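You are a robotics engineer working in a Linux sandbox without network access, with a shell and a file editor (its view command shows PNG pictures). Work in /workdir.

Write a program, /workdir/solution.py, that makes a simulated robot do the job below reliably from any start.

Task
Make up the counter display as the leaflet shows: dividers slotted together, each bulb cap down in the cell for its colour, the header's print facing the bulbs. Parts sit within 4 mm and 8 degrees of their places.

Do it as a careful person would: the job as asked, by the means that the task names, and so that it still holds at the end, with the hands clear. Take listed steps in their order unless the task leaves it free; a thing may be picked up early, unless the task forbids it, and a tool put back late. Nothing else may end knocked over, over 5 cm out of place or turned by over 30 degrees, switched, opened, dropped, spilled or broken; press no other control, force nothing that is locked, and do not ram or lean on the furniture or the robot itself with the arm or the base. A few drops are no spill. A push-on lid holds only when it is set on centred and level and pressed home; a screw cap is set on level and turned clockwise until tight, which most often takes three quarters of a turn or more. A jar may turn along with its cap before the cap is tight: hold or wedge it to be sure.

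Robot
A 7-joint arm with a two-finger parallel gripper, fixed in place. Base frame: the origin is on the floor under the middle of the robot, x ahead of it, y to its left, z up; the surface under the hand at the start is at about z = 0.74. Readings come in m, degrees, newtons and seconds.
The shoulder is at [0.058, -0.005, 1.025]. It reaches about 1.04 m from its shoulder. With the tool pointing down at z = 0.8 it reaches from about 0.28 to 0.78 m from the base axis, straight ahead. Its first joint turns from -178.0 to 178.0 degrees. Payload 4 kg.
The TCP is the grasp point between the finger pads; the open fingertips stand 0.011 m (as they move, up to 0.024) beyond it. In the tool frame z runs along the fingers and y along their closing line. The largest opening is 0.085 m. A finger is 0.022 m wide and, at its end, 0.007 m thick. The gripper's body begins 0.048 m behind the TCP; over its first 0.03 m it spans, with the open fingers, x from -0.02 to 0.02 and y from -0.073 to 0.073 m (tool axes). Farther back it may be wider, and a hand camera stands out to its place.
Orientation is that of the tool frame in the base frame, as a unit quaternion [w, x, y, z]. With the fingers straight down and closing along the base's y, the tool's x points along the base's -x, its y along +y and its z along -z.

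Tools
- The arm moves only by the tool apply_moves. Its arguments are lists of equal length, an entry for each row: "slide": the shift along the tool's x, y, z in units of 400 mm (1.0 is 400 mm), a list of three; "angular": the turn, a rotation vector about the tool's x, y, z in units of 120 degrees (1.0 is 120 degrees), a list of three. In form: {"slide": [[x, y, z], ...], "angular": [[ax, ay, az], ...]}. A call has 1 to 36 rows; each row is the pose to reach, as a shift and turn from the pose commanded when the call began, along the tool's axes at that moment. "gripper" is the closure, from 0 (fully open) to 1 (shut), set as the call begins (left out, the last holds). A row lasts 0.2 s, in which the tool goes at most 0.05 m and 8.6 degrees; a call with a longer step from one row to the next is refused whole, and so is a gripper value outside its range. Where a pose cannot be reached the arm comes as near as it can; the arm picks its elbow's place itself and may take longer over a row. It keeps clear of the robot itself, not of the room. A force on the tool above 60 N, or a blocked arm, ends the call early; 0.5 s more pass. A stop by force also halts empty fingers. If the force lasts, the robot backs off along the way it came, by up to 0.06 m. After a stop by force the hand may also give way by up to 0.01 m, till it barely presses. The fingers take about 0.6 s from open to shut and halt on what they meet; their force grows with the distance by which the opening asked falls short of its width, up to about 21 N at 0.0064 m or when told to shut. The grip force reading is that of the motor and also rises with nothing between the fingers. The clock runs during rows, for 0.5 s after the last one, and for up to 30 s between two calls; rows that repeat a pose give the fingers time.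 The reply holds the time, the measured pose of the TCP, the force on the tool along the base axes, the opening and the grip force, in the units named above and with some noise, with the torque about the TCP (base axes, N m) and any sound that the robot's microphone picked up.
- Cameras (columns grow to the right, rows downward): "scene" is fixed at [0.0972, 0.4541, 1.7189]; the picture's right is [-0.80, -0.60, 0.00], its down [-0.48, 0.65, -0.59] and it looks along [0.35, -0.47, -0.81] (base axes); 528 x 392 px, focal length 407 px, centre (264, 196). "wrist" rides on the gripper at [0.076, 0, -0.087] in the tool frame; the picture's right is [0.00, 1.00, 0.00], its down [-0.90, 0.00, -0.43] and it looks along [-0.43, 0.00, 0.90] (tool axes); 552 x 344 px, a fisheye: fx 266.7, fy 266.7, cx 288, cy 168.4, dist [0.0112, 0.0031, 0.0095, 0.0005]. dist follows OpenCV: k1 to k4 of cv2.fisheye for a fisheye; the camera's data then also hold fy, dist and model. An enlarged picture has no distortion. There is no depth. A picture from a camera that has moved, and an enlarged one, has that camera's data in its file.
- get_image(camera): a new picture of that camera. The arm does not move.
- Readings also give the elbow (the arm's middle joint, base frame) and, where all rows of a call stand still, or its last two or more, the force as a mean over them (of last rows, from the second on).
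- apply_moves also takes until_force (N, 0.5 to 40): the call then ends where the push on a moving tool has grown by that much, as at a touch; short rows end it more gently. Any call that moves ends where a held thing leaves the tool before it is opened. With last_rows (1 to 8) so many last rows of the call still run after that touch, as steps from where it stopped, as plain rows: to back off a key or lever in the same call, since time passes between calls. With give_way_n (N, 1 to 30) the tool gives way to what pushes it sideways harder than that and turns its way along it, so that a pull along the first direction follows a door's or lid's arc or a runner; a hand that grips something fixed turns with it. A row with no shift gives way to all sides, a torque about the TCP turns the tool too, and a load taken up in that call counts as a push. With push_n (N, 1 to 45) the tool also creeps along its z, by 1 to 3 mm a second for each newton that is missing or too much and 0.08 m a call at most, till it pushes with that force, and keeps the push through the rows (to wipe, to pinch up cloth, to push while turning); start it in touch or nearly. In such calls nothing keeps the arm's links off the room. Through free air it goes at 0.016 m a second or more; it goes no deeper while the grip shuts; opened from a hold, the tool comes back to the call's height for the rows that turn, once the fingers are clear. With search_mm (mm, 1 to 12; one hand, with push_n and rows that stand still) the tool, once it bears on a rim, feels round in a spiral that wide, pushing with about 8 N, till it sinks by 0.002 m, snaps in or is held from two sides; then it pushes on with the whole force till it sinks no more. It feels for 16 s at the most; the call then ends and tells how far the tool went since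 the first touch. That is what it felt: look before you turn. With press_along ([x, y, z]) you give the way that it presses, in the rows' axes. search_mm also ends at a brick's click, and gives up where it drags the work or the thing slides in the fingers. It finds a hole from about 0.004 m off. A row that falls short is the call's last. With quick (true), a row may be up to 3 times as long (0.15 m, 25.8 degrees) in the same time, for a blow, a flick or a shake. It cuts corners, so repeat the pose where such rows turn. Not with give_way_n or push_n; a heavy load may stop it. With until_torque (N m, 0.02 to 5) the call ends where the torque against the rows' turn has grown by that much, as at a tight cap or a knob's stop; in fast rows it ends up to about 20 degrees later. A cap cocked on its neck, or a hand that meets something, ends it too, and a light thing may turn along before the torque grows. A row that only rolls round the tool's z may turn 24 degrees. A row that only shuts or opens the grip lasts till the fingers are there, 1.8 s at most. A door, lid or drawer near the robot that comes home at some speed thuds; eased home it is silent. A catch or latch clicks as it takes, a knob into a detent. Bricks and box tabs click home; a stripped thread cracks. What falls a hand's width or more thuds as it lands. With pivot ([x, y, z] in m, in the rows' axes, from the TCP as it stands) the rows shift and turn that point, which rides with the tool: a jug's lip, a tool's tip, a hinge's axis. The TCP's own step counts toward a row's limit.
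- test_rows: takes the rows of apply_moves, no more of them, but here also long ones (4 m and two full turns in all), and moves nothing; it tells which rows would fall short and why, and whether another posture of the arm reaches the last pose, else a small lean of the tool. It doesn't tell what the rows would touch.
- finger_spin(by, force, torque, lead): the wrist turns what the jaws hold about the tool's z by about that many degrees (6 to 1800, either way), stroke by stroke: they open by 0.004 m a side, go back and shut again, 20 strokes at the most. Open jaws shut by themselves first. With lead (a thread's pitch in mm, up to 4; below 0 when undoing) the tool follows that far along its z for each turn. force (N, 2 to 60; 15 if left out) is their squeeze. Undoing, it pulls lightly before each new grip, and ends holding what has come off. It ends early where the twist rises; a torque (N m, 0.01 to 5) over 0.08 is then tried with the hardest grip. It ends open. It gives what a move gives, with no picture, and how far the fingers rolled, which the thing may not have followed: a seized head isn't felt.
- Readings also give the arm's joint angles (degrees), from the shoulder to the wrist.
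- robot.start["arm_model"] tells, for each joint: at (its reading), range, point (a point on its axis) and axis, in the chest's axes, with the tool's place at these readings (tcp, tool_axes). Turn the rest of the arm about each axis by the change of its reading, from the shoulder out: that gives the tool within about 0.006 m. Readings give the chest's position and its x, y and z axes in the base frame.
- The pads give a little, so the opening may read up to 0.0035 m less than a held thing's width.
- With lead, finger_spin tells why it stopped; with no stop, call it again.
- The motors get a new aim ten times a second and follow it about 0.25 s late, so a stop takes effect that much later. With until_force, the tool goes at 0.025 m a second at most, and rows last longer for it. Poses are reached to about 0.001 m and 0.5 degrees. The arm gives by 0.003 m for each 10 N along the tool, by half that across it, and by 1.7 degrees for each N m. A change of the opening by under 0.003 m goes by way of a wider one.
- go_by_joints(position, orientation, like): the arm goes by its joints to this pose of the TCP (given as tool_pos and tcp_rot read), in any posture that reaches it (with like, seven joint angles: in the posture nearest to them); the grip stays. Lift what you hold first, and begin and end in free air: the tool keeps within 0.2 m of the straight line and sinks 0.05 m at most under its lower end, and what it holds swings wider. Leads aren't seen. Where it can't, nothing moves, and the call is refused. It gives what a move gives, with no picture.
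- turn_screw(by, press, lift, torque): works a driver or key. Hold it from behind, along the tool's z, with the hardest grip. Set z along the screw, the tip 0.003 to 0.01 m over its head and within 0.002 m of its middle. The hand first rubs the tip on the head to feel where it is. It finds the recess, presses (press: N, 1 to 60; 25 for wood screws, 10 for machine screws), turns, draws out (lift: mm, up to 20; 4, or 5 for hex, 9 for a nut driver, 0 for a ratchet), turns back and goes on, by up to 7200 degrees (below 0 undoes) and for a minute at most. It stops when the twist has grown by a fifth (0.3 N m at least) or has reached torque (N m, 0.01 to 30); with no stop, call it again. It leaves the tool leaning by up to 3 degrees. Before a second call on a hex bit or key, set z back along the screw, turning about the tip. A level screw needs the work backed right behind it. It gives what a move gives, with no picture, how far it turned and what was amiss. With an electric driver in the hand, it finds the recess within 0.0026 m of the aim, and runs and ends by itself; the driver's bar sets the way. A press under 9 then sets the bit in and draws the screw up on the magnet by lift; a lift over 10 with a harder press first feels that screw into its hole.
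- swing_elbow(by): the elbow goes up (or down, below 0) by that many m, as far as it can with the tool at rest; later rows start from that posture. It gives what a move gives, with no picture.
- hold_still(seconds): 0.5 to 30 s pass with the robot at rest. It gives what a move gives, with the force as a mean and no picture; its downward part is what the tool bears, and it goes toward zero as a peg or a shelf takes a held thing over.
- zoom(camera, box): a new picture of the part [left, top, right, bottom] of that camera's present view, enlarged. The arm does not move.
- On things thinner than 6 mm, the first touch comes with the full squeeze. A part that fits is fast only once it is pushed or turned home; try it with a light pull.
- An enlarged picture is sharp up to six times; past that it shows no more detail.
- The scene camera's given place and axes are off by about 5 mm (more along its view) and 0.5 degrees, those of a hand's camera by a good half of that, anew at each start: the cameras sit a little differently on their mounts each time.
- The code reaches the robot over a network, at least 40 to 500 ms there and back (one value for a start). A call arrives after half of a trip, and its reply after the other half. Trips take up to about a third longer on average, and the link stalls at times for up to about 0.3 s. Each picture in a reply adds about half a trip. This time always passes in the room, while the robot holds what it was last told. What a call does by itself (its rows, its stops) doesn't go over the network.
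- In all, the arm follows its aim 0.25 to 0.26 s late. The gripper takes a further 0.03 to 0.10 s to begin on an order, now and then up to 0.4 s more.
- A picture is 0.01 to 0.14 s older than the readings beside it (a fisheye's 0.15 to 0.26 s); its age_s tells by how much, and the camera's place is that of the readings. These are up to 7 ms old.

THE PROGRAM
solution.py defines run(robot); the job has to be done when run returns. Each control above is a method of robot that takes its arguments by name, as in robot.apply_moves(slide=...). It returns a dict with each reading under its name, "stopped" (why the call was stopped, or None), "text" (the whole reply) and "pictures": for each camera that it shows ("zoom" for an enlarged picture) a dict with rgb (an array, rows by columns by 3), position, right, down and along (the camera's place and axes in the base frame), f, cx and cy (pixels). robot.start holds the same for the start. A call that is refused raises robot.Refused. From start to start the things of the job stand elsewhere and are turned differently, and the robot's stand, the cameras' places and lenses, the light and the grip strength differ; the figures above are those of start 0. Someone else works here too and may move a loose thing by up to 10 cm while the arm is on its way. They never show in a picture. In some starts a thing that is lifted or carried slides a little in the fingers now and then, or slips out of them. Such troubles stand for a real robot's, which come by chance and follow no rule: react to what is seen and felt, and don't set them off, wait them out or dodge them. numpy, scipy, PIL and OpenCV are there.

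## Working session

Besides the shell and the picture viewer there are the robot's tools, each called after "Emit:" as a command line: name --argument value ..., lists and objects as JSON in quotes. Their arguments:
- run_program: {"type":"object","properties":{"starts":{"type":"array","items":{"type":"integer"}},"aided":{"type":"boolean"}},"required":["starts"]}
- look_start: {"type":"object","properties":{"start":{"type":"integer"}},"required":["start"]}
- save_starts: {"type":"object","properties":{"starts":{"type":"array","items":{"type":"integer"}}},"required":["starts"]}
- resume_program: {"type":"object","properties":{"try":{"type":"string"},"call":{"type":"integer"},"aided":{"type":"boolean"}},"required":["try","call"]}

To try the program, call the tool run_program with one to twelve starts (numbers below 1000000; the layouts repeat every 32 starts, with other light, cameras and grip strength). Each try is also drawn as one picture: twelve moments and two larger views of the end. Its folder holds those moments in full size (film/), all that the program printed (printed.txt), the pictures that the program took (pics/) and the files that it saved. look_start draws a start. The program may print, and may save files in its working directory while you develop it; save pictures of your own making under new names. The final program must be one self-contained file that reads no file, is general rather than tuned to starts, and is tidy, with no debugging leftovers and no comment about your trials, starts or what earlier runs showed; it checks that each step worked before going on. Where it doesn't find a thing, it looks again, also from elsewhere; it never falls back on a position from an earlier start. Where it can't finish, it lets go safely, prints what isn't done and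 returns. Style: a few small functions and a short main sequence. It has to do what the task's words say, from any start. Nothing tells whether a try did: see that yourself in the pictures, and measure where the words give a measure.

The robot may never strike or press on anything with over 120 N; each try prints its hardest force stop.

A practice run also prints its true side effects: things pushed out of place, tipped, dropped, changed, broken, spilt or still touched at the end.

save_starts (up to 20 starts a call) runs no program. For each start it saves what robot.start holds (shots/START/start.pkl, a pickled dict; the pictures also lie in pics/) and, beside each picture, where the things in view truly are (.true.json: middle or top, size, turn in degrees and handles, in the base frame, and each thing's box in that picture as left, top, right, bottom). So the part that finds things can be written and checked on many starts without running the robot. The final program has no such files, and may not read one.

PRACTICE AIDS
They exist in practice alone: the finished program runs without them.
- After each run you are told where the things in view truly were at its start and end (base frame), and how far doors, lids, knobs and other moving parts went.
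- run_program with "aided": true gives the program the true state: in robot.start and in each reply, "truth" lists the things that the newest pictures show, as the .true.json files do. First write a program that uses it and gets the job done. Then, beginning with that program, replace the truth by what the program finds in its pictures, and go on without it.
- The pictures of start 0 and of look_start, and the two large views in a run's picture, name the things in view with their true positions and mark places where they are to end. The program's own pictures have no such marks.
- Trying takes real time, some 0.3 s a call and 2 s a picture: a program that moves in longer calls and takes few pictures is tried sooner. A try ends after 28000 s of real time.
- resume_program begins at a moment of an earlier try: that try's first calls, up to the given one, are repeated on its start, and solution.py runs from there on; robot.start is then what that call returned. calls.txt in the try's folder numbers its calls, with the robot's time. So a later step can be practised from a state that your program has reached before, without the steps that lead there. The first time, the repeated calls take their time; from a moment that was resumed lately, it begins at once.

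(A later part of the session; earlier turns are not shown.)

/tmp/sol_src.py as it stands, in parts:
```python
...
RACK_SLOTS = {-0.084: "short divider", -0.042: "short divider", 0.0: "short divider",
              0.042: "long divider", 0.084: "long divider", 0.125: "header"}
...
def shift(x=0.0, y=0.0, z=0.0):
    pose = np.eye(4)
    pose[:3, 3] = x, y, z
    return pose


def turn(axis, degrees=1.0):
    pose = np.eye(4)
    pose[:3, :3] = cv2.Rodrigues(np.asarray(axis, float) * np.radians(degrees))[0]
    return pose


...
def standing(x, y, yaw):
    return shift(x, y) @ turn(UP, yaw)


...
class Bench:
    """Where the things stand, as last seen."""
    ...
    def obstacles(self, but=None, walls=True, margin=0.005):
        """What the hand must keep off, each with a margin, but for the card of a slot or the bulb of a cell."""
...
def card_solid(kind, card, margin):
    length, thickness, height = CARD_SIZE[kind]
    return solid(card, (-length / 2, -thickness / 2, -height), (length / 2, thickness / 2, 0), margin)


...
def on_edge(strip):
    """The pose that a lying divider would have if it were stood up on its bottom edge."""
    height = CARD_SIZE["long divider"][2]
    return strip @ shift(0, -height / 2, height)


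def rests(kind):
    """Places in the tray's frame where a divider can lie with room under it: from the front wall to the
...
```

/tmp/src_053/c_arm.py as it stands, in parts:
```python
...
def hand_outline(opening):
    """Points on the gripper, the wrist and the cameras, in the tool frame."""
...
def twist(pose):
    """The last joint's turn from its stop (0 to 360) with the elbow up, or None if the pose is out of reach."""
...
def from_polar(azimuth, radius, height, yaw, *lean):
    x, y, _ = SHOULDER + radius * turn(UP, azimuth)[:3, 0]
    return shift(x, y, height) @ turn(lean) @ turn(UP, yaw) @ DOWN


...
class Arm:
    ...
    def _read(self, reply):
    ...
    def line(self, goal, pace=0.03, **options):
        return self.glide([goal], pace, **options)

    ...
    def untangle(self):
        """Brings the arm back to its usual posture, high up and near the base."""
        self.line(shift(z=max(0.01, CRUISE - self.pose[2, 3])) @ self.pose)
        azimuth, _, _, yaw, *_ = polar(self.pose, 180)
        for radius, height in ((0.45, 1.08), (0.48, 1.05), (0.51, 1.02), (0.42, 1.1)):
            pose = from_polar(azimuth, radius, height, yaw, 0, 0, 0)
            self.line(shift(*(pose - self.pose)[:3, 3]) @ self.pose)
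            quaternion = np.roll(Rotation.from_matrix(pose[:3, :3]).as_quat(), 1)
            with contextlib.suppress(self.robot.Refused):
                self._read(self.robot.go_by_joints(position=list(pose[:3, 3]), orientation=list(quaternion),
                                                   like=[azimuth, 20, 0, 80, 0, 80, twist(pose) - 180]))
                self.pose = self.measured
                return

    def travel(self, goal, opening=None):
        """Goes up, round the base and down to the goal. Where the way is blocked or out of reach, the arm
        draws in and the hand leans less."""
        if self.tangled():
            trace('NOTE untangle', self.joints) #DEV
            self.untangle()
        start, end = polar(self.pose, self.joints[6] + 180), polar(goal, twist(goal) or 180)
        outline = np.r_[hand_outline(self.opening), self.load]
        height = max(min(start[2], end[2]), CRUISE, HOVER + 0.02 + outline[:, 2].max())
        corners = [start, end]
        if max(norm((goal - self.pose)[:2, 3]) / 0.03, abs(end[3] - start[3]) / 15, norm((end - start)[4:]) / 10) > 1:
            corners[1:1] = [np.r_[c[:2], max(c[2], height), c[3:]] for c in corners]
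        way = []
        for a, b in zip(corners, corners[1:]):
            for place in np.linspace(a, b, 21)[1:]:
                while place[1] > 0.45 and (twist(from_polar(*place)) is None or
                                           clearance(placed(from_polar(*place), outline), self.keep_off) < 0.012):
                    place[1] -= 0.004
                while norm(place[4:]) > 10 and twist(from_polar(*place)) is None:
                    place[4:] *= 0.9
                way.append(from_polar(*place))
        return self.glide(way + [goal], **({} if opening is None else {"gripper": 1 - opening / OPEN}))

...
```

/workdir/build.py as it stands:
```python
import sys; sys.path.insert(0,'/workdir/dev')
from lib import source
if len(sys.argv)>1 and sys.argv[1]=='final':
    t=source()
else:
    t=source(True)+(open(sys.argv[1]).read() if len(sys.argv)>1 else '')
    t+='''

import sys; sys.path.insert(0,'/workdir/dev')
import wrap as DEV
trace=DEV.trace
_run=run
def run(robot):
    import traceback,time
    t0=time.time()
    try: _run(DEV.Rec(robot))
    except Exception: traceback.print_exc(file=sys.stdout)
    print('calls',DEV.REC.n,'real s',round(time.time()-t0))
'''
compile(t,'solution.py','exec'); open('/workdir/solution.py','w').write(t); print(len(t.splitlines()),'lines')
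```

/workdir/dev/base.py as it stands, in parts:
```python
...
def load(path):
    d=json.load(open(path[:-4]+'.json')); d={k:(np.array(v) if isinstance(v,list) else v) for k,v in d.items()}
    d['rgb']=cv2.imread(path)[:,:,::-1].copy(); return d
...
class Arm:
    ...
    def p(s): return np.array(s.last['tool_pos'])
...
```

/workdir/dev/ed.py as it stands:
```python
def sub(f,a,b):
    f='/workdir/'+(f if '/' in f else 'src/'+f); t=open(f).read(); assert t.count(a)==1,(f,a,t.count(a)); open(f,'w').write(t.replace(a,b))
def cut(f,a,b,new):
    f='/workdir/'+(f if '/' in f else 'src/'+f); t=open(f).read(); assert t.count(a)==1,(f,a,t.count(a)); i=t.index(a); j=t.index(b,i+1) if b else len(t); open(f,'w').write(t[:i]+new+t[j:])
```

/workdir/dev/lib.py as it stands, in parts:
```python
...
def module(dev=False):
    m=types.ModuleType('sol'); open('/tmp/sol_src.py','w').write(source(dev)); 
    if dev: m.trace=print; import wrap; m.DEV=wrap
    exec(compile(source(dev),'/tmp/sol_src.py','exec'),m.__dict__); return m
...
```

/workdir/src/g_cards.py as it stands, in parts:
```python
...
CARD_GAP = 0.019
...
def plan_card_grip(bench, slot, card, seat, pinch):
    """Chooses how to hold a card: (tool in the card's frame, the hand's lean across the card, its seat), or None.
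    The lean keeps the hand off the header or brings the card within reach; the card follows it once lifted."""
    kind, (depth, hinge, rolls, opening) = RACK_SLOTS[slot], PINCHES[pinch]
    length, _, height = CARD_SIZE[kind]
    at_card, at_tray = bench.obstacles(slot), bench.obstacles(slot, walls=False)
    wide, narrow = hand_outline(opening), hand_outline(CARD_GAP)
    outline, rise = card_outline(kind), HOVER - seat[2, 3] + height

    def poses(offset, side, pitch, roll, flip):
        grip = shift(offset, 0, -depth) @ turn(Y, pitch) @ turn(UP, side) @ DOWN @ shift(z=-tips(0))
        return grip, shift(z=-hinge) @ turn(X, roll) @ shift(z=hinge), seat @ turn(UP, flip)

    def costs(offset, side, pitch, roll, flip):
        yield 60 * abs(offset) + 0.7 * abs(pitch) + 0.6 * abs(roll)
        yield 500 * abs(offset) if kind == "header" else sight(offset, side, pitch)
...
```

```bash
cd /workdir; python - <<'E'
import sys; sys.path.insert(0,'dev')
from ed import *
sub('g_cards.py','''    at_card, at_tray = bench.obstacles(slot), bench.obstacles(slot, walls=False)
    wide, narrow = hand_outline(opening), hand_outline(CARD_GAP)
''','''    at_card = bench.obstacles(slot) + [card_solid(other, bench.tray @ place, 0.006) for other, place in bench.seated]
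    at_tray, wide, narrow = bench.obstacles(slot, walls=False), hand_outline(opening), hand_outline(CARD_GAP)
''')
cut('c_arm.py','''        for radius, height in ((0.45, 1.08)''','''    def travel(''','''        places = [from_polar(azimuth, radius, height, yaw, 0, 0, 0)
                  for radius, height in ((0.45, 1.08), (0.48, 1.05), (0.51, 1.02), (0.42, 1.1), (0.45, 1.02))]
        for start, goal in itertools.product(places, places):
            if goal is places[0]:
                self.line(shift(*(start - self.pose)[:3, 3]) @ self.pose)
            quaternion = np.roll(Rotation.from_matrix(goal[:3, :3]).as_quat(), 1)
            with contextlib.suppress(self.robot.Refused):
                self._read(self.robot.go_by_joints(position=list(goal[:3, 3]), orientation=list(quaternion),
                                                   like=[azimuth, 20, 0, 80, 0, 80, twist(goal) - 180]))
                self.pose = self.measured
                return

''')
E
sed -n 1,9p dev/lib.py; ls shots | head -40 | tr '\n' ' '; ls shots/0 shots/0/pics; cat > dev/t_rests.py <<'E'
from lib import *
from multiprocessing import Pool
import json
m=module()
def job(s):
    T=json.load(open(glob.glob(f'/workdir/shots/{s}/**/*scene*.true.json',recursive=True)[0]))
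    T=T if isinstance(T,list) else T.get('things',T)
    g=lambda n:[t for t in T if n in t['name']]
    if not g('tray') or not g('header'): return s,None
    t,h=g('tray')[0],g('header')[0]
    class A: keep_off=[]; opening=0.03
    b=m.Bench(A()); b.tray=m.standing(*t['centre'][:2],t['yaw'])@m.shift(0,-0.0035); b.rack=m.standing(*h['centre'][:2],h['yaw'])@m.shift(0,-0.1235)
    top=m.FLOOR+0.026
    jobs=[(slot,m.shift(0,y,top)) for slot,y in ((0.042,.031),(0.084,-.031))]+[(slot,m.shift(x,0,top)@m.turn(m.UP,90)) for slot,x in ((0.0,-.062),(-0.042,0),(-0.084,.062))]
    out=[]
    for slot,seat in jobs:
        k=m.RACK_SLOTS[slot]
        R=m.rests(k); R=R if len(R)==8 else R[:8]+R[8::2]
        out.append(''.join('x' if m.plan_card_grip(b,slot,m.on_edge(b.tray@r),seat,'lying') else '.' for r in R) if slot in (0.084,0.0,-0.084) else '')
        b.slots.remove(slot); b.seated.append((k,seat))
    return s,out
if __name__=='__main__':
    with Pool(2) as p:
        for r in p.imap(job,range(32)): print(r,flush=True)
E
OMP_NUM_THREADS=1 timeout 560 python dev/t_rests.py
```

```text
import sys,glob,json,types,time,pickle,re,os
sys.path.insert(0,'/workdir/dev')
import numpy as np, cv2
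from base import load
from reach import truth
def source(dev=False):
    t=''.join(open(f).read() for f in sorted(glob.glob('/workdir/src/[a-z]_*.py')))
    if not dev: return ''.join(l for l in t.splitlines(True) if '#DEV' not in l)
    return t
0 1 10 105 11 12 13 137 14 15 16 169 17 18 19 2 20 201 21 22 23 233 24 25 26 27 28 29 3 30 31 33 34 4 42 43 44 45 46 47 shots/0:
pics
start.pkl

shots/0/pics:
000_scene.json
000_scene.png
000_scene.true.json
000_wrist.json
000_wrist.png
000_wrist.true.json
(0, ['', 'xxxxxxxx', 'xxxxxxxxxxxx', '', '.x.xxxxx....'])
(1, ['', 'xxxxxxxx', 'xxxxxxxxxxxx', '', '.x.xxxxx..x.'])
(2, ['', 'xxxxxxxx', 'xxxxxxxxxxxx', '', '.x.xxxxx..x.'])
(3, ['', 'xxxxxxxx', 'xx.xx...x.x.', '', '.x.xx.....x.'])
(4, ['', 'xxxxxxxx', 'xxxxxxxxxxxx', '', '.x.xxxxx....'])
(5, ['', 'xxxxxxxx', 'xxxxxxxxxxxx', '', '.x.xxxxx....'])
(6, ['', 'xxxxxxxx', 'xxxxxxxxxxxx', '', '.x.xxxxx..x.'])
(7, ['', 'xxxxxxxx', 'xxxxxxxxxxxx', '', '.x.xxxxx....'])
(8, ['', 'xxxxxxxx', 'xxxxxxxxxxxx', '', '.x.xxxxx..x.'])
(9, ['', 'xxxxxxxx', 'xxxxxxxxxxxx', '', '.x.xxxxx....'])
(10, ['', 'xxx.xxxx', 'xxx.xxx.xxxx', '', '.x..xxx...x.'])
(11, ['', 'xxxxxxxx', 'xxxxxxxxxxxx', '', '.x.xxxxx....'])
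(12, ['', 'xxxxxxxx', 'xxxxxxxxxxxx', '', '.x.xxxxx....'])
(13, ['', 'xxxxxxxx', 'xxxxxxxxxxxx', '', '.x.xxxxx....'])
(14, ['', 'x.x.x.x.', 'x.x.x.x.xxxx', '', '....x.x...x.'])
(15, ['', 'xxxxxxxx', 'xxxxxxxxxxxx', '', '.x.xxxxx....'])
(16, ['', 'xxx.xxxx', 'xxx.xxx.xxxx', '', '.x..xxx...x.'])
(17, ['', 'xxxxxxxx', 'xxxxxxxxxxxx', '', '.x.xxxxx....'])
(18, ['', 'x.x.x.x.', 'x.x.x.x.xxxx', '', '....x.x...x.'])
(19, ['', 'xxx.xxxx', 'xxx.xxx.xxxx', '', '.x..xxx...x.'])
(20, ['', 'xxxxxxx.', 'xxx.xxx.xxxx', '', '.x..xxx...x.'])
(21, ['', 'xxxxxxxx', 'xx.xx...x.x.', '', '.x.xx.....x.'])
(22, ['', 'xxxxxxxx', 'xx.xx...x.xx', '', '.x.xx.....x.'])
(23, ['', 'xxxxxxxx', 'xxxxxxxxxxxx', '', '.x.xxxxx..x.'])
(24, ['', 'xxxxxxxx', 'xxxxxxxxxxxx', '', '.x.xxxxx....'])
(25, ['', 'xxxxxxxx', 'xxxxxxxxxxxx', '', '.x.xxxxx....'])
(26, ['', 'xxxxxxxx', 'xxxxxxxxxxxx', '', '.x.xxxxx....'])
(27, ['', 'x.x.xxx.', 'x.x.x.x.xxxx', '', '....x.x...x.'])
(28, ['', '.x.x.x.x', '.x.x.x......', '', '.x.x.x......'])
(29, ['', 'xxxxxxxx', 'xxxxxxxxxxxx', '', '.x.xxxxx....'])
(30, ['', '.xxxxx.x', '.x.x.x.x....', '', '.x.x.x.x....'])
(31, ['', 'xxxxxxxx', 'xxxxxxxxxxxx', '', '.x.xxxxx....'])
```

```bash
cd /workdir; python build.py dev/x_drop3.py
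```

```text
1655 lines
```

Emit:
run_program --starts '[1006,1014,1010,1018,1022,1019]' --aided true

```text
start 1006: the program ran to its end; ended at 393 s after 178 calls; force stops 0; side effects: cd short2 is still touched; picture: runs/064_start1006/film.png
truly, at the start (base frame, m): display tray middle [0.382, 0.456, 0.769], turned 45.0 degrees; long divider middle [0.166, 0.707, 0.761], turned -24.0 degrees; long divider middle [0.183, 0.745, 0.761], turned -24.0 degrees; short divider middle [0.116, 0.591, 0.761], turned -24.0 degrees; short divider middle [0.133, 0.63, 0.761], turned -24.0 degrees; short divider middle [0.15, 0.668, 0.761], turned -24.0 degrees; header card middle [0.199, 0.781, 0.823], turned -24.0 degrees; yellow party bulb middle [0.598, 0.312, 0.776], turned 72.0 degrees; blue party bulb middle [0.732, 0.099, 0.776], turned 112.0 degrees; green party bulb middle [0.726, 0.32, 0.776], turned 100.0 degrees; red party bulb middle [0.665, -0.001, 0.776], turned -103.0 degrees; blue party bulb middle [0.573, 0.169, 0.78], turned -45.0 degrees; green party bulb middle [0.495, 0.058, 0.776], turned -51.0 degrees; red party bulb middle [0.158, 0.42, 0.776], turned -32.0 degrees; yellow party bulb middle [0.23, 0.295, 0.776], turned -20.0 degrees; green party bulb middle [0.406, 0.251, 0.776], turned -44.0 degrees
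truly, at the end (base frame, m): display tray middle [0.378, 0.45, 0.769], turned 45.0 degrees; long divider middle [0.359, 0.47, 0.775], turned 45.0 degrees; long divider middle [0.402, 0.426, 0.775], turned -135.0 degrees; short divider middle [0.116, 0.591, 0.761], turned -24.0 degrees; short divider middle [0.133, 0.63, 0.761], turned -24.0 degrees; short divider middle [0.121, 0.65, 1.025], turned -10.0 degrees; header card middle [0.201, 0.784, 0.823], turned -24.0 degrees; blue party bulb middle [0.732, 0.099, 0.776], turned 112.0 degrees; green party bulb middle [0.726, 0.32, 0.776], turned 100.0 degrees; red party bulb middle [0.665, -0.001, 0.776], turned -103.0 degrees; blue party bulb middle [0.573, 0.169, 0.78], turned -45.0 degrees; red party bulb middle [0.158, 0.42, 0.776], turned -32.0 degrees; yellow party bulb middle [0.23, 0.295, 0.776], turned -20.0 degrees; green party bulb middle [0.406, 0.251, 0.776], turned -44.0 degrees; yellow party bulb middle [0.413, 0.081, 0.776], turned -36.0 degrees; blue party bulb middle [0.3, 0.261, 0.776], turned -48.0 degrees
Going after a long divider again: staged.
Going after a long divider again: staged.
Going after a short divider again: staged.
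UNFINISHED a short divider would not go in
DONE 2
calls 178 real s 282

start 1014: the program ran to its end; ended at 445 s after 224 calls; force stops 0; side effects: none; picture: runs/064_start1014/film.png
truly, at the start (base frame, m): display tray middle [0.43, -0.037, 0.769], turned 7.0 degrees; long divider middle [0.612, 0.304, 0.761], turned -79.0 degrees; long divider middle [0.654, 0.312, 0.761], turned -79.0 degrees; short divider middle [0.489, 0.28, 0.761], turned -79.0 degrees; short divider middle [0.53, 0.288, 0.761], turned -79.0 degrees; short divider middle [0.571, 0.296, 0.761], turned -79.0 degrees; header card middle [0.692, 0.32, 0.823], turned -79.0 degrees; yellow party bulb middle [0.314, -0.452, 0.776], turned 70.0 degrees; blue party bulb middle [0.64, 0.075, 0.776], turned 147.0 degrees; green party bulb middle [0.549, -0.516, 0.776], turned 118.0 degrees; red party bulb middle [0.658, -0.255, 0.776], turned -159.0 degrees; blue party bulb middle [0.669, -0.099, 0.776], turned -108.0 degrees; green party bulb middle [0.475, -0.398, 0.78], turned -90.0 degrees; red party bulb middle [0.589, -0.388, 0.776], turned -9.0 degrees; yellow party bulb middle [0.314, -0.291, 0.776], turned 113.0 degrees; green party bulb middle [0.413, -0.398, 0.78], turned -90.0 degrees
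truly, at the end (base frame, m): display tray middle [0.429, -0.038, 0.769], turned 7.0 degrees; long divider middle [0.426, -0.012, 0.775], turned -173.0 degrees; long divider middle [0.434, -0.073, 0.775], turned -173.0 degrees; short divider middle [0.491, -0.035, 0.775], turned -83.0 degrees; short divider middle [0.429, -0.042, 0.775], turned -83.0 degrees; short divider middle [0.368, -0.05, 0.775], turned -83.0 degrees; header card middle [0.698, 0.32, 0.823], turned -79.0 degrees; yellow party bulb middle [0.314, -0.452, 0.776], turned 70.0 degrees; blue party bulb middle [0.64, 0.075, 0.776], turned 147.0 degrees; green party bulb middle [0.549, -0.516, 0.776], turned 118.0 degrees; red party bulb middle [0.658, -0.255, 0.776], turned -159.0 degrees; blue party bulb middle [0.669, -0.099, 0.776], turned -108.0 degrees; green party bulb middle [0.475, -0.398, 0.78], turned -90.0 degrees; red party bulb middle [0.589, -0.388, 0.776], turned -9.0 degrees; yellow party bulb middle [0.314, -0.291, 0.776], turned 113.0 degrees; green party bulb middle [0.413, -0.398, 0.78], turned -90.0 degrees
Going after a long divider again: staged.
Going after a long divider again: staged.
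Going after a short divider again: staged.
Going after a short divider again: staged.
Going after a short divider again: staged.
DONE 5
calls 224 real s 337

start 1010: the program ran to its end; ended at 426 s after 214 calls; force stops 0; side effects: none; picture: runs/064_start1010/film.png
truly, at the start (base frame, m): display tray middle [0.438, 0.421, 0.769], turned 46.0 degrees; long divider middle [0.217, 0.582, 0.761], turned -41.0 degrees; long divider middle [0.244, 0.613, 0.761], turned -41.0 degrees; short divider middle [0.135, 0.486, 0.761], turned -41.0 degrees; short divider middle [0.162, 0.518, 0.761], turned -41.0 degrees; short divider middle [0.189, 0.55, 0.761], turned -41.0 degrees; header card middle [0.27, 0.644, 0.823], turned -41.0 degrees; yellow party bulb middle [0.676, 0.062, 0.776], turned -101.0 degrees; blue party bulb middle [0.657, 0.378, 0.776], turned 124.0 degrees; green party bulb middle [0.587, 0.029, 0.776], turned -109.0 degrees; red party bulb middle [0.238, 0.297, 0.776], turned -70.0 degrees; blue party bulb middle [0.573, 0.169, 0.78], turned -45.0 degrees; green party bulb middle [0.489, 0.048, 0.776], turned -83.0 degrees; red party bulb middle [0.431, 0.115, 0.776], turned 98.0 degrees; yellow party bulb middle [0.306, 0.254, 0.776], turned 79.0 degrees; green party bulb middle [0.354, 0.198, 0.776], turned -139.0 degrees
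truly, at the end (base frame, m): display tray middle [0.438, 0.421, 0.769], turned 46.0 degrees; long divider middle [0.418, 0.44, 0.775], turned 46.0 degrees; long divider middle [0.463, 0.396, 0.775], turned 46.0 degrees; short divider middle [0.483, 0.462, 0.775], turned -44.0 degrees; short divider middle [0.44, 0.418, 0.775], turned -44.0 degrees; short divider middle [0.397, 0.374, 0.775], turned -44.0 degrees; header card middle [0.27, 0.643, 0.823], turned -41.0 degrees; yellow party bulb middle [0.676, 0.062, 0.776], turned -101.0 degrees; blue party bulb middle [0.657, 0.378, 0.776], turned 124.0 degrees; green party bulb middle [0.587, 0.029, 0.776], turned -109.0 degrees; red party bulb middle [0.238, 0.297, 0.776], turned -70.0 degrees; blue party bulb middle [0.573, 0.169, 0.78], turned -45.0 degrees; green party bulb middle [0.489, 0.048, 0.776], turned -83.0 degrees; red party bulb middle [0.431, 0.115, 0.776], turned 98.0 degrees; yellow party bulb middle [0.306, 0.254, 0.776], turned 79.0 degrees; green party bulb middle [0.354, 0.198, 0.776], turned -139.0 degrees
Going after a long divider again: staged.
Going after a long divider again: staged.
Going after a short divider again: staged.
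Going after a short divider again: staged.
Going after a short divider again: staged.
DONE 5
calls 214 real s 327

start 1018: the program ran to its end; ended at 619 s after 253 calls; force stops 0; side effects: none; picture: runs/064_start1018/film.png
truly, at the start (base frame, m): display tray middle [0.387, 0.393, 0.769], turned 135.0 degrees; long divider middle [0.224, 0.657, 0.761], turned -19.0 degrees; long divider middle [0.238, 0.697, 0.761], turned -19.0 degrees; short divider middle [0.183, 0.538, 0.761], turned -19.0 degrees; short divider middle [0.196, 0.578, 0.761], turned -19.0 degrees; short divider middle [0.21, 0.618, 0.761], turned -19.0 degrees; header card middle [0.251, 0.734, 0.823], turned -19.0 degrees; yellow party bulb middle [0.661, 0.449, 0.776], turned -130.0 degrees; blue party bulb middle [0.469, 0.102, 0.776], turned 177.0 degrees; green party bulb middle [0.732, 0.169, 0.78], turned -45.0 degrees; red party bulb middle [0.791, 0.264, 0.776], turned 24.0 degrees; blue party bulb middle [0.393, 0.143, 0.776], turned -64.0 degrees; green party bulb middle [0.568, 0.042, 0.776], turned -16.0 degrees; red party bulb middle [0.526, 0.552, 0.776], turned -51.0 degrees; yellow party bulb middle [0.735, 0.332, 0.776], turned -147.0 degrees; green party bulb middle [0.644, 0.082, 0.78], turned -45.0 degrees
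truly, at the end (base frame, m): display tray middle [0.387, 0.393, 0.769], turned 135.0 degrees; long divider middle [0.368, 0.373, 0.775], turned 135.0 degrees; long divider middle [0.412, 0.417, 0.775], turned -45.0 degrees; short divider middle [0.346, 0.439, 0.775], turned 45.0 degrees; short divider middle [0.39, 0.395, 0.775], turned 45.0 degrees; short divider middle [0.433, 0.351, 0.775], turned -135.0 degrees; header card middle [0.25, 0.735, 0.823], turned -19.0 degrees; yellow party bulb middle [0.661, 0.449, 0.776], turned -130.0 degrees; blue party bulb middle [0.469, 0.102, 0.776], turned 177.0 degrees; green party bulb middle [0.732, 0.169, 0.78], turned -45.0 degrees; red party bulb middle [0.791, 0.264, 0.776], turned 24.0 degrees; blue party bulb middle [0.393, 0.143, 0.776], turned -64.0 degrees; green party bulb middle [0.568, 0.042, 0.776], turned -16.0 degrees; red party bulb middle [0.526, 0.552, 0.776], turned -51.0 degrees; yellow party bulb middle [0.735, 0.332, 0.776], turned -147.0 degrees; green party bulb middle [0.644, 0.082, 0.78], turned -45.0 degrees
Going after a long divider again: staged.
Going after a long divider again: staged.
Going after a short divider again: staged.
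Going after a short divider again: a thing slipped out of the fingers.
Going after a short divider again: staged.
Going after a short divider again: staged.
DONE 5
calls 253 real s 408

start 1022: the program ran to its end; ended at 529 s after 244 calls; force stops 0; side effects: none; picture: runs/064_start1022/film.png
truly, at the start (base frame, m): display tray middle [0.349, 0.519, 0.769], turned -141.0 degrees; long divider middle [0.128, 0.718, 0.761], turned -37.0 degrees; long divider middle [0.154, 0.751, 0.761], turned -37.0 degrees; short divider middle [0.052, 0.618, 0.761], turned -37.0 degrees; short divider middle [0.077, 0.651, 0.761], turned -37.0 degrees; short divider middle [0.103, 0.684, 0.761], turned -37.0 degrees; header card middle [0.178, 0.783, 0.823], turned -37.0 degrees; yellow party bulb middle [0.538, 0.292, 0.78], turned -45.0 degrees; blue party bulb middle [0.242, 0.218, 0.776], turned -107.0 degrees; green party bulb middle [0.688, 0.455, 0.776], turned -29.0 degrees; red party bulb middle [0.494, 0.336, 0.78], turned -45.0 degrees; blue party bulb middle [0.466, 0.044, 0.776], turned -96.0 degrees; green party bulb middle [0.411, 0.101, 0.776], turned -127.0 degrees; red party bulb middle [0.681, 0.146, 0.776], turned 71.0 degrees; yellow party bulb middle [0.206, 0.38, 0.776], turned 136.0 degrees; green party bulb middle [0.62, 0.324, 0.776], turned 28.0 degrees
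truly, at the end (base frame, m): display tray middle [0.349, 0.519, 0.769], turned -141.0 degrees; long divider middle [0.366, 0.498, 0.775], turned 39.0 degrees; long divider middle [0.327, 0.546, 0.775], turned -141.0 degrees; short divider middle [0.298, 0.484, 0.775], turned 129.0 degrees; short divider middle [0.347, 0.522, 0.775], turned -51.0 degrees; short divider middle [0.395, 0.561, 0.775], turned -51.0 degrees; header card middle [0.18, 0.787, 0.823], turned -37.0 degrees; yellow party bulb middle [0.538, 0.292, 0.78], turned -45.0 degrees; blue party bulb middle [0.242, 0.218, 0.776], turned -107.0 degrees; green party bulb middle [0.688, 0.455, 0.776], turned -29.0 degrees; red party bulb middle [0.494, 0.336, 0.78], turned -45.0 degrees; blue party bulb middle [0.466, 0.044, 0.776], turned -96.0 degrees; green party bulb middle [0.411, 0.101, 0.776], turned -127.0 degrees; red party bulb middle [0.681, 0.146, 0.776], turned 71.0 degrees; yellow party bulb middle [0.206, 0.38, 0.776], turned 136.0 degrees; green party bulb middle [0.62, 0.324, 0.776], turned 28.0 degrees
Going after a long divider again: staged.
Going after a long divider again: staged.
Going after a short divider again: staged.
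Going after a short divider again: staged.
Going after a short divider again: staged.
DONE 5
calls 219 real s 371

start 1019: the program ran to its end; ended at 675 s after 296 calls; force stops 0; side effects: cd short0 is still touched; picture: runs/064_start1019/film.png
truly, at the start (base frame, m): display tray middle [0.263, 0.509, 0.769], turned 45.0 degrees; long divider middle [0.054, 0.736, 0.761], turned -58.0 degrees; long divider middle [0.09, 0.758, 0.761], turned -58.0 degrees; short divider middle [-0.053, 0.67, 0.761], turned -58.0 degrees; short divider middle [-0.017, 0.692, 0.761], turned -58.0 degrees; short divider middle [0.019, 0.714, 0.761], turned -58.0 degrees; header card middle [0.124, 0.778, 0.823], turned -58.0 degrees; yellow party bulb middle [0.631, 0.09, 0.776], turned 81.0 degrees; blue party bulb middle [0.493, 0.035, 0.776], turned -35.0 degrees; green party bulb middle [0.729, 0.224, 0.776], turned -161.0 degrees; red party bulb middle [0.375, 0.394, 0.776], turned -90.0 degrees; blue party bulb middle [0.546, 0.412, 0.776], turned -43.0 degrees; green party bulb middle [0.306, 0.334, 0.776], turned 32.0 degrees; red party bulb middle [0.416, 0.122, 0.776], turned -99.0 degrees; yellow party bulb middle [0.638, 0.373, 0.776], turned -5.0 degrees; green party bulb middle [0.503, 0.152, 0.78], turned -45.0 degrees
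truly, at the end (base frame, m): display tray middle [0.262, 0.51, 0.769], turned 45.0 degrees; long divider middle [0.243, 0.529, 0.775], turned -135.0 degrees; long divider middle [0.287, 0.486, 0.775], turned -135.0 degrees; short divider middle [-0.11, 0.661, 1.027], turned 168.0 degrees; short divider middle [0.264, 0.507, 0.775], turned 135.0 degrees; short divider middle [0.221, 0.464, 0.775], turned -46.0 degrees; header card middle [0.124, 0.777, 0.823], turned -59.0 degrees; yellow party bulb middle [0.631, 0.09, 0.776], turned 81.0 degrees; green party bulb middle [0.729, 0.224, 0.776], turned -161.0 degrees; red party bulb middle [0.375, 0.394, 0.776], turned -90.0 degrees; green party bulb middle [0.306, 0.334, 0.776], turned 32.0 degrees; red party bulb middle [0.416, 0.122, 0.776], turned -99.0 degrees; yellow party bulb middle [0.638, 0.373, 0.776], turned -5.0 degrees; red party bulb middle [0.027, 0.463, 0.776], turned -155.0 degrees; yellow party bulb middle [0.297, 0.23, 0.776], turned -114.0 degrees; blue party bulb middle [0.154, 0.351, 0.776], turned -20.0 degrees
Going after a long divider again: staged.
Going after a long divider again: staged.
Going after a short divider again: staged.
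Going after a short divider again: staged.
Going after a short divider again: staged.
UNFINISHED a short divider would not go in
DONE 4
calls 296 real s 449
```

```bash
cd /workdir; for s in 1006 1019; do echo == $s; grep -n "NOTE\|TRUE\|from slot\|short of\|held\|seated ends\|GRIP\|  end " runs/064_start$s/log.txt | sed 's/np.float64//g' | grep -v "higher look" | cut -c1-170 | tail -44; done
```

```text
== 1006
126:GRIP ((-0.052000000000000005), 0, 0, 21, 180) 17.544669049450498
131:   end -1 True 4.0 0.20719206 -0.24050240218639374
132:   TRUE card err mm [0.3 1.1 0. ] yaw 0.0 tilt 0
139:   end -1 False 0.3 0.34493133 -0.09979616105556481
140:   held [-0.0013  0.      0.    ] tray [-0.0005 -0.0002]
141:   TRUE held divider moved in hand mm (tool axes) [ 1.2 -0.5  5.3] left after look [-0.  -0.5  5.3] tilt 6
145:   short of seat -0.00021925762615415678
152:   seated ends [-0.2  0.2]
157:   from slot [-0.  -2.2  0. ]
158:GRIP (-0.014, 0, 0, 0, 180) 2.144587110467568
162:   end -1 False -3.5 0.37186834 -0.18198092281818387
163:   TRUE card err mm [-0.2  0.4  0. ] yaw -0.4 tilt 0
168:NOTE test drop short divider 0.007
171:NOTE card slipped
180:NOTE strip 0.86 [0.164 0.681 0.756] top toward 67 slope 1.0
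181:   TRUE strip err mm [ 1.   0.7 -2.1] {'name': 'short divider', 'centre': [0.165, 0.681, 0.754], 'size': [0.184, 0.003, 0.026], 'yaw': -24.0, 'tilt': 112, 'foot_top_z
182:GRIP (0.014, 180, 5, -45, 180) 50.04153908620738
183:GRIP ((0.089), 0, 12, 0, 2) 8.900000000000004
184:NOTE edge plan ((0.089), 0, 12, 0, 2) [8.9, 0.0, 0.0, 0.0, 0.0, 0.0]
189:NOTE edge grip off [-0.0004  0.0009 -0.0016]
196:   held None tray [-0.0005  0.0003]
197:   TRUE held divider moved in hand mm (tool axes) [-1.9 -0.2 -1.4] left after look None tilt 178
199:NOTE flipped
206:NOTE strip 0.86 [0.427 0.469 0.791] top toward -128 slope -2.0
207:   TRUE strip err mm [-1.2 -0.7 -1.8] {'name': 'short divider', 'centre': [0.428, 0.469, 0.789], 'size': [0.184, 0.003, 0.026], 'yaw': 141.0, 'tilt': 90, 'foot_top_z'
208:GRIP (0.014, 180, 10, -45, 180) 58.53576081216573
228:   end 1 True 4.0 0.1642783 0.020729942247271586
229:   held [0.005 0.    0.   ] tray [-0.0061 -0.0007]
230:   TRUE held divider moved in hand mm (tool axes) [ -5.3  -0.4 -13.1] left after look [-10.2  -0.4 -12.2] tilt 5
234:   short of seat -0.0022938052125143216
241:   seated ends [13.5  6.8]
242:NOTE divider not seated
250:   end 1 True -10.5 0.21646872 0.09659629315137862
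251:   held None tray [-0.0003 -0.0001]
252:   TRUE held divider moved in hand mm (tool axes) [ -9.1  -0.6 -12.2] left after look None tilt 2
256:   short of seat 0.0008265281748748299
263:   seated ends [12.4  6.6]
264:NOTE divider not seated
272:   end 1 True -11.0 0.21526021 0.0931246429681778
273:   held None tray [ 0.0002 -0.    ]
274:   TRUE held divider moved in hand mm (tool axes) [ -9.4   0.5 -14.3] left after look None tilt 2
278:   short of seat -0.001383991066883361
285:   seated ends [12.5  6.9]
286:NOTE divider not seated
== 1019
301:NOTE strip 0.88 [0.318 0.529 0.791] top toward -144 slope -1.0
302:   TRUE strip err mm [-0.6  0.1 -2.1] {'name': 'short divider', 'centre': [0.318, 0.528, 0.789], 'size': [0.184, 0.003, 0.026], 'yaw': -54.0, 'tilt': 90, 'foot_top_z'
303:GRIP (0.014, 180, 0, -45, 180) 47.24468698324755
323:   end 1 False -3.5 0.35267332 0.07858804613351816
324:   held [-0.0025 -0.     -0.    ] tray [-0.0002  0.0008]
325:   TRUE held divider moved in hand mm (tool axes) [-4.2  0.6  3.8] left after look [-1.7  0.6  3.8] tilt 3
330:   short of seat 0.008414764460887514
332:NOTE pressed 0 3
339:   seated ends [0.7 0.1]
344:   from slot [0.  0.5 0. ]
345:GRIP (-0.014, 0, 0, 0, 180) 2.8251524775193975
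350:   end -1 True 8.5 0.26534677 -0.16415144503116608
351:   TRUE card err mm [ 1.6 -0.   0. ] yaw -0.1 tilt 0
356:NOTE test drop short divider 0.007
359:NOTE card slipped
368:NOTE strip 0.79 [-0.061  0.636  0.749] top toward -148 slope -1.1
369:   TRUE strip err mm [-0.1  0.6 -3.1] {'name': 'short divider', 'centre': [-0.061, 0.636, 0.746], 'size': [0.184, 0.003, 0.026], 'yaw': -59.0, 'tilt': 113, 'foot_top_
370:GRIP (0.014, 180, 0, -45, 180) 62.51350478195501
371:GRIP ((-0.06675), 0, 12, 0, 4) 6.675000000000004
372:NOTE edge plan ((-0.06675), 0, 12, 0, 4) [6.7, 0.0, 0.0, 0.0, 0.0, 0.0]
376:NOTE edge grip off [-0.0018 -0.0009 -0.0005]
382:   held None tray [0.0002 0.0011]
383:   TRUE held divider moved in hand mm (tool axes) [ 0.3 -0.1 -6.9] left after look None tilt 179
385:NOTE flipped
392:NOTE strip 0.89 [0.338 0.569 0.791] top toward -142 slope -0.3
393:   TRUE strip err mm [-0.3  1.  -1.9] {'name': 'short divider', 'centre': [0.337, 0.568, 0.789], 'size': [0.184, 0.003, 0.026], 'yaw': -52.0, 'tilt': 90, 'foot_top_z'
394:GRIP (0.062, 180, 0, -45, 180) 50.266077709000264
414:   end 1 True -5.5 0.3214804 0.09767109155654907
415:   held [-0.0045  0.      0.    ] tray [ 0.0001 -0.0004]
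419:   short of seat -0.0019369973768709192
426:   seated ends [ 8.5 15. ]
427:NOTE divider not seated
435:   end 1 True -1.0 0.28165013 0.0972108244895935
436:   held [0. 0. 0.] tray [-0.0001  0.0001]
437:   TRUE held divider moved in hand mm (tool axes) [  7.1   0.3 -15.4] left after look [  7.1   0.3 -15.4] tilt 3
441:   short of seat -0.0006286376282059747
448:   seated ends [ 8.9 14.9]
449:NOTE divider not seated
457:   end 1 True -4.5 0.27527112 0.09679712355136871
458:   held [-0.0035  0.      0.    ] tray [-0.0001 -0.    ]
459:   TRUE held divider moved in hand mm (tool axes) [  4.1   0.8 -15.1] left after look [  7.6   0.8 -15.1] tilt 2
464:   short of seat -6.0160664095643135e-05
471:   seated ends [ 7.5 11.6]
472:NOTE divider not seated
```

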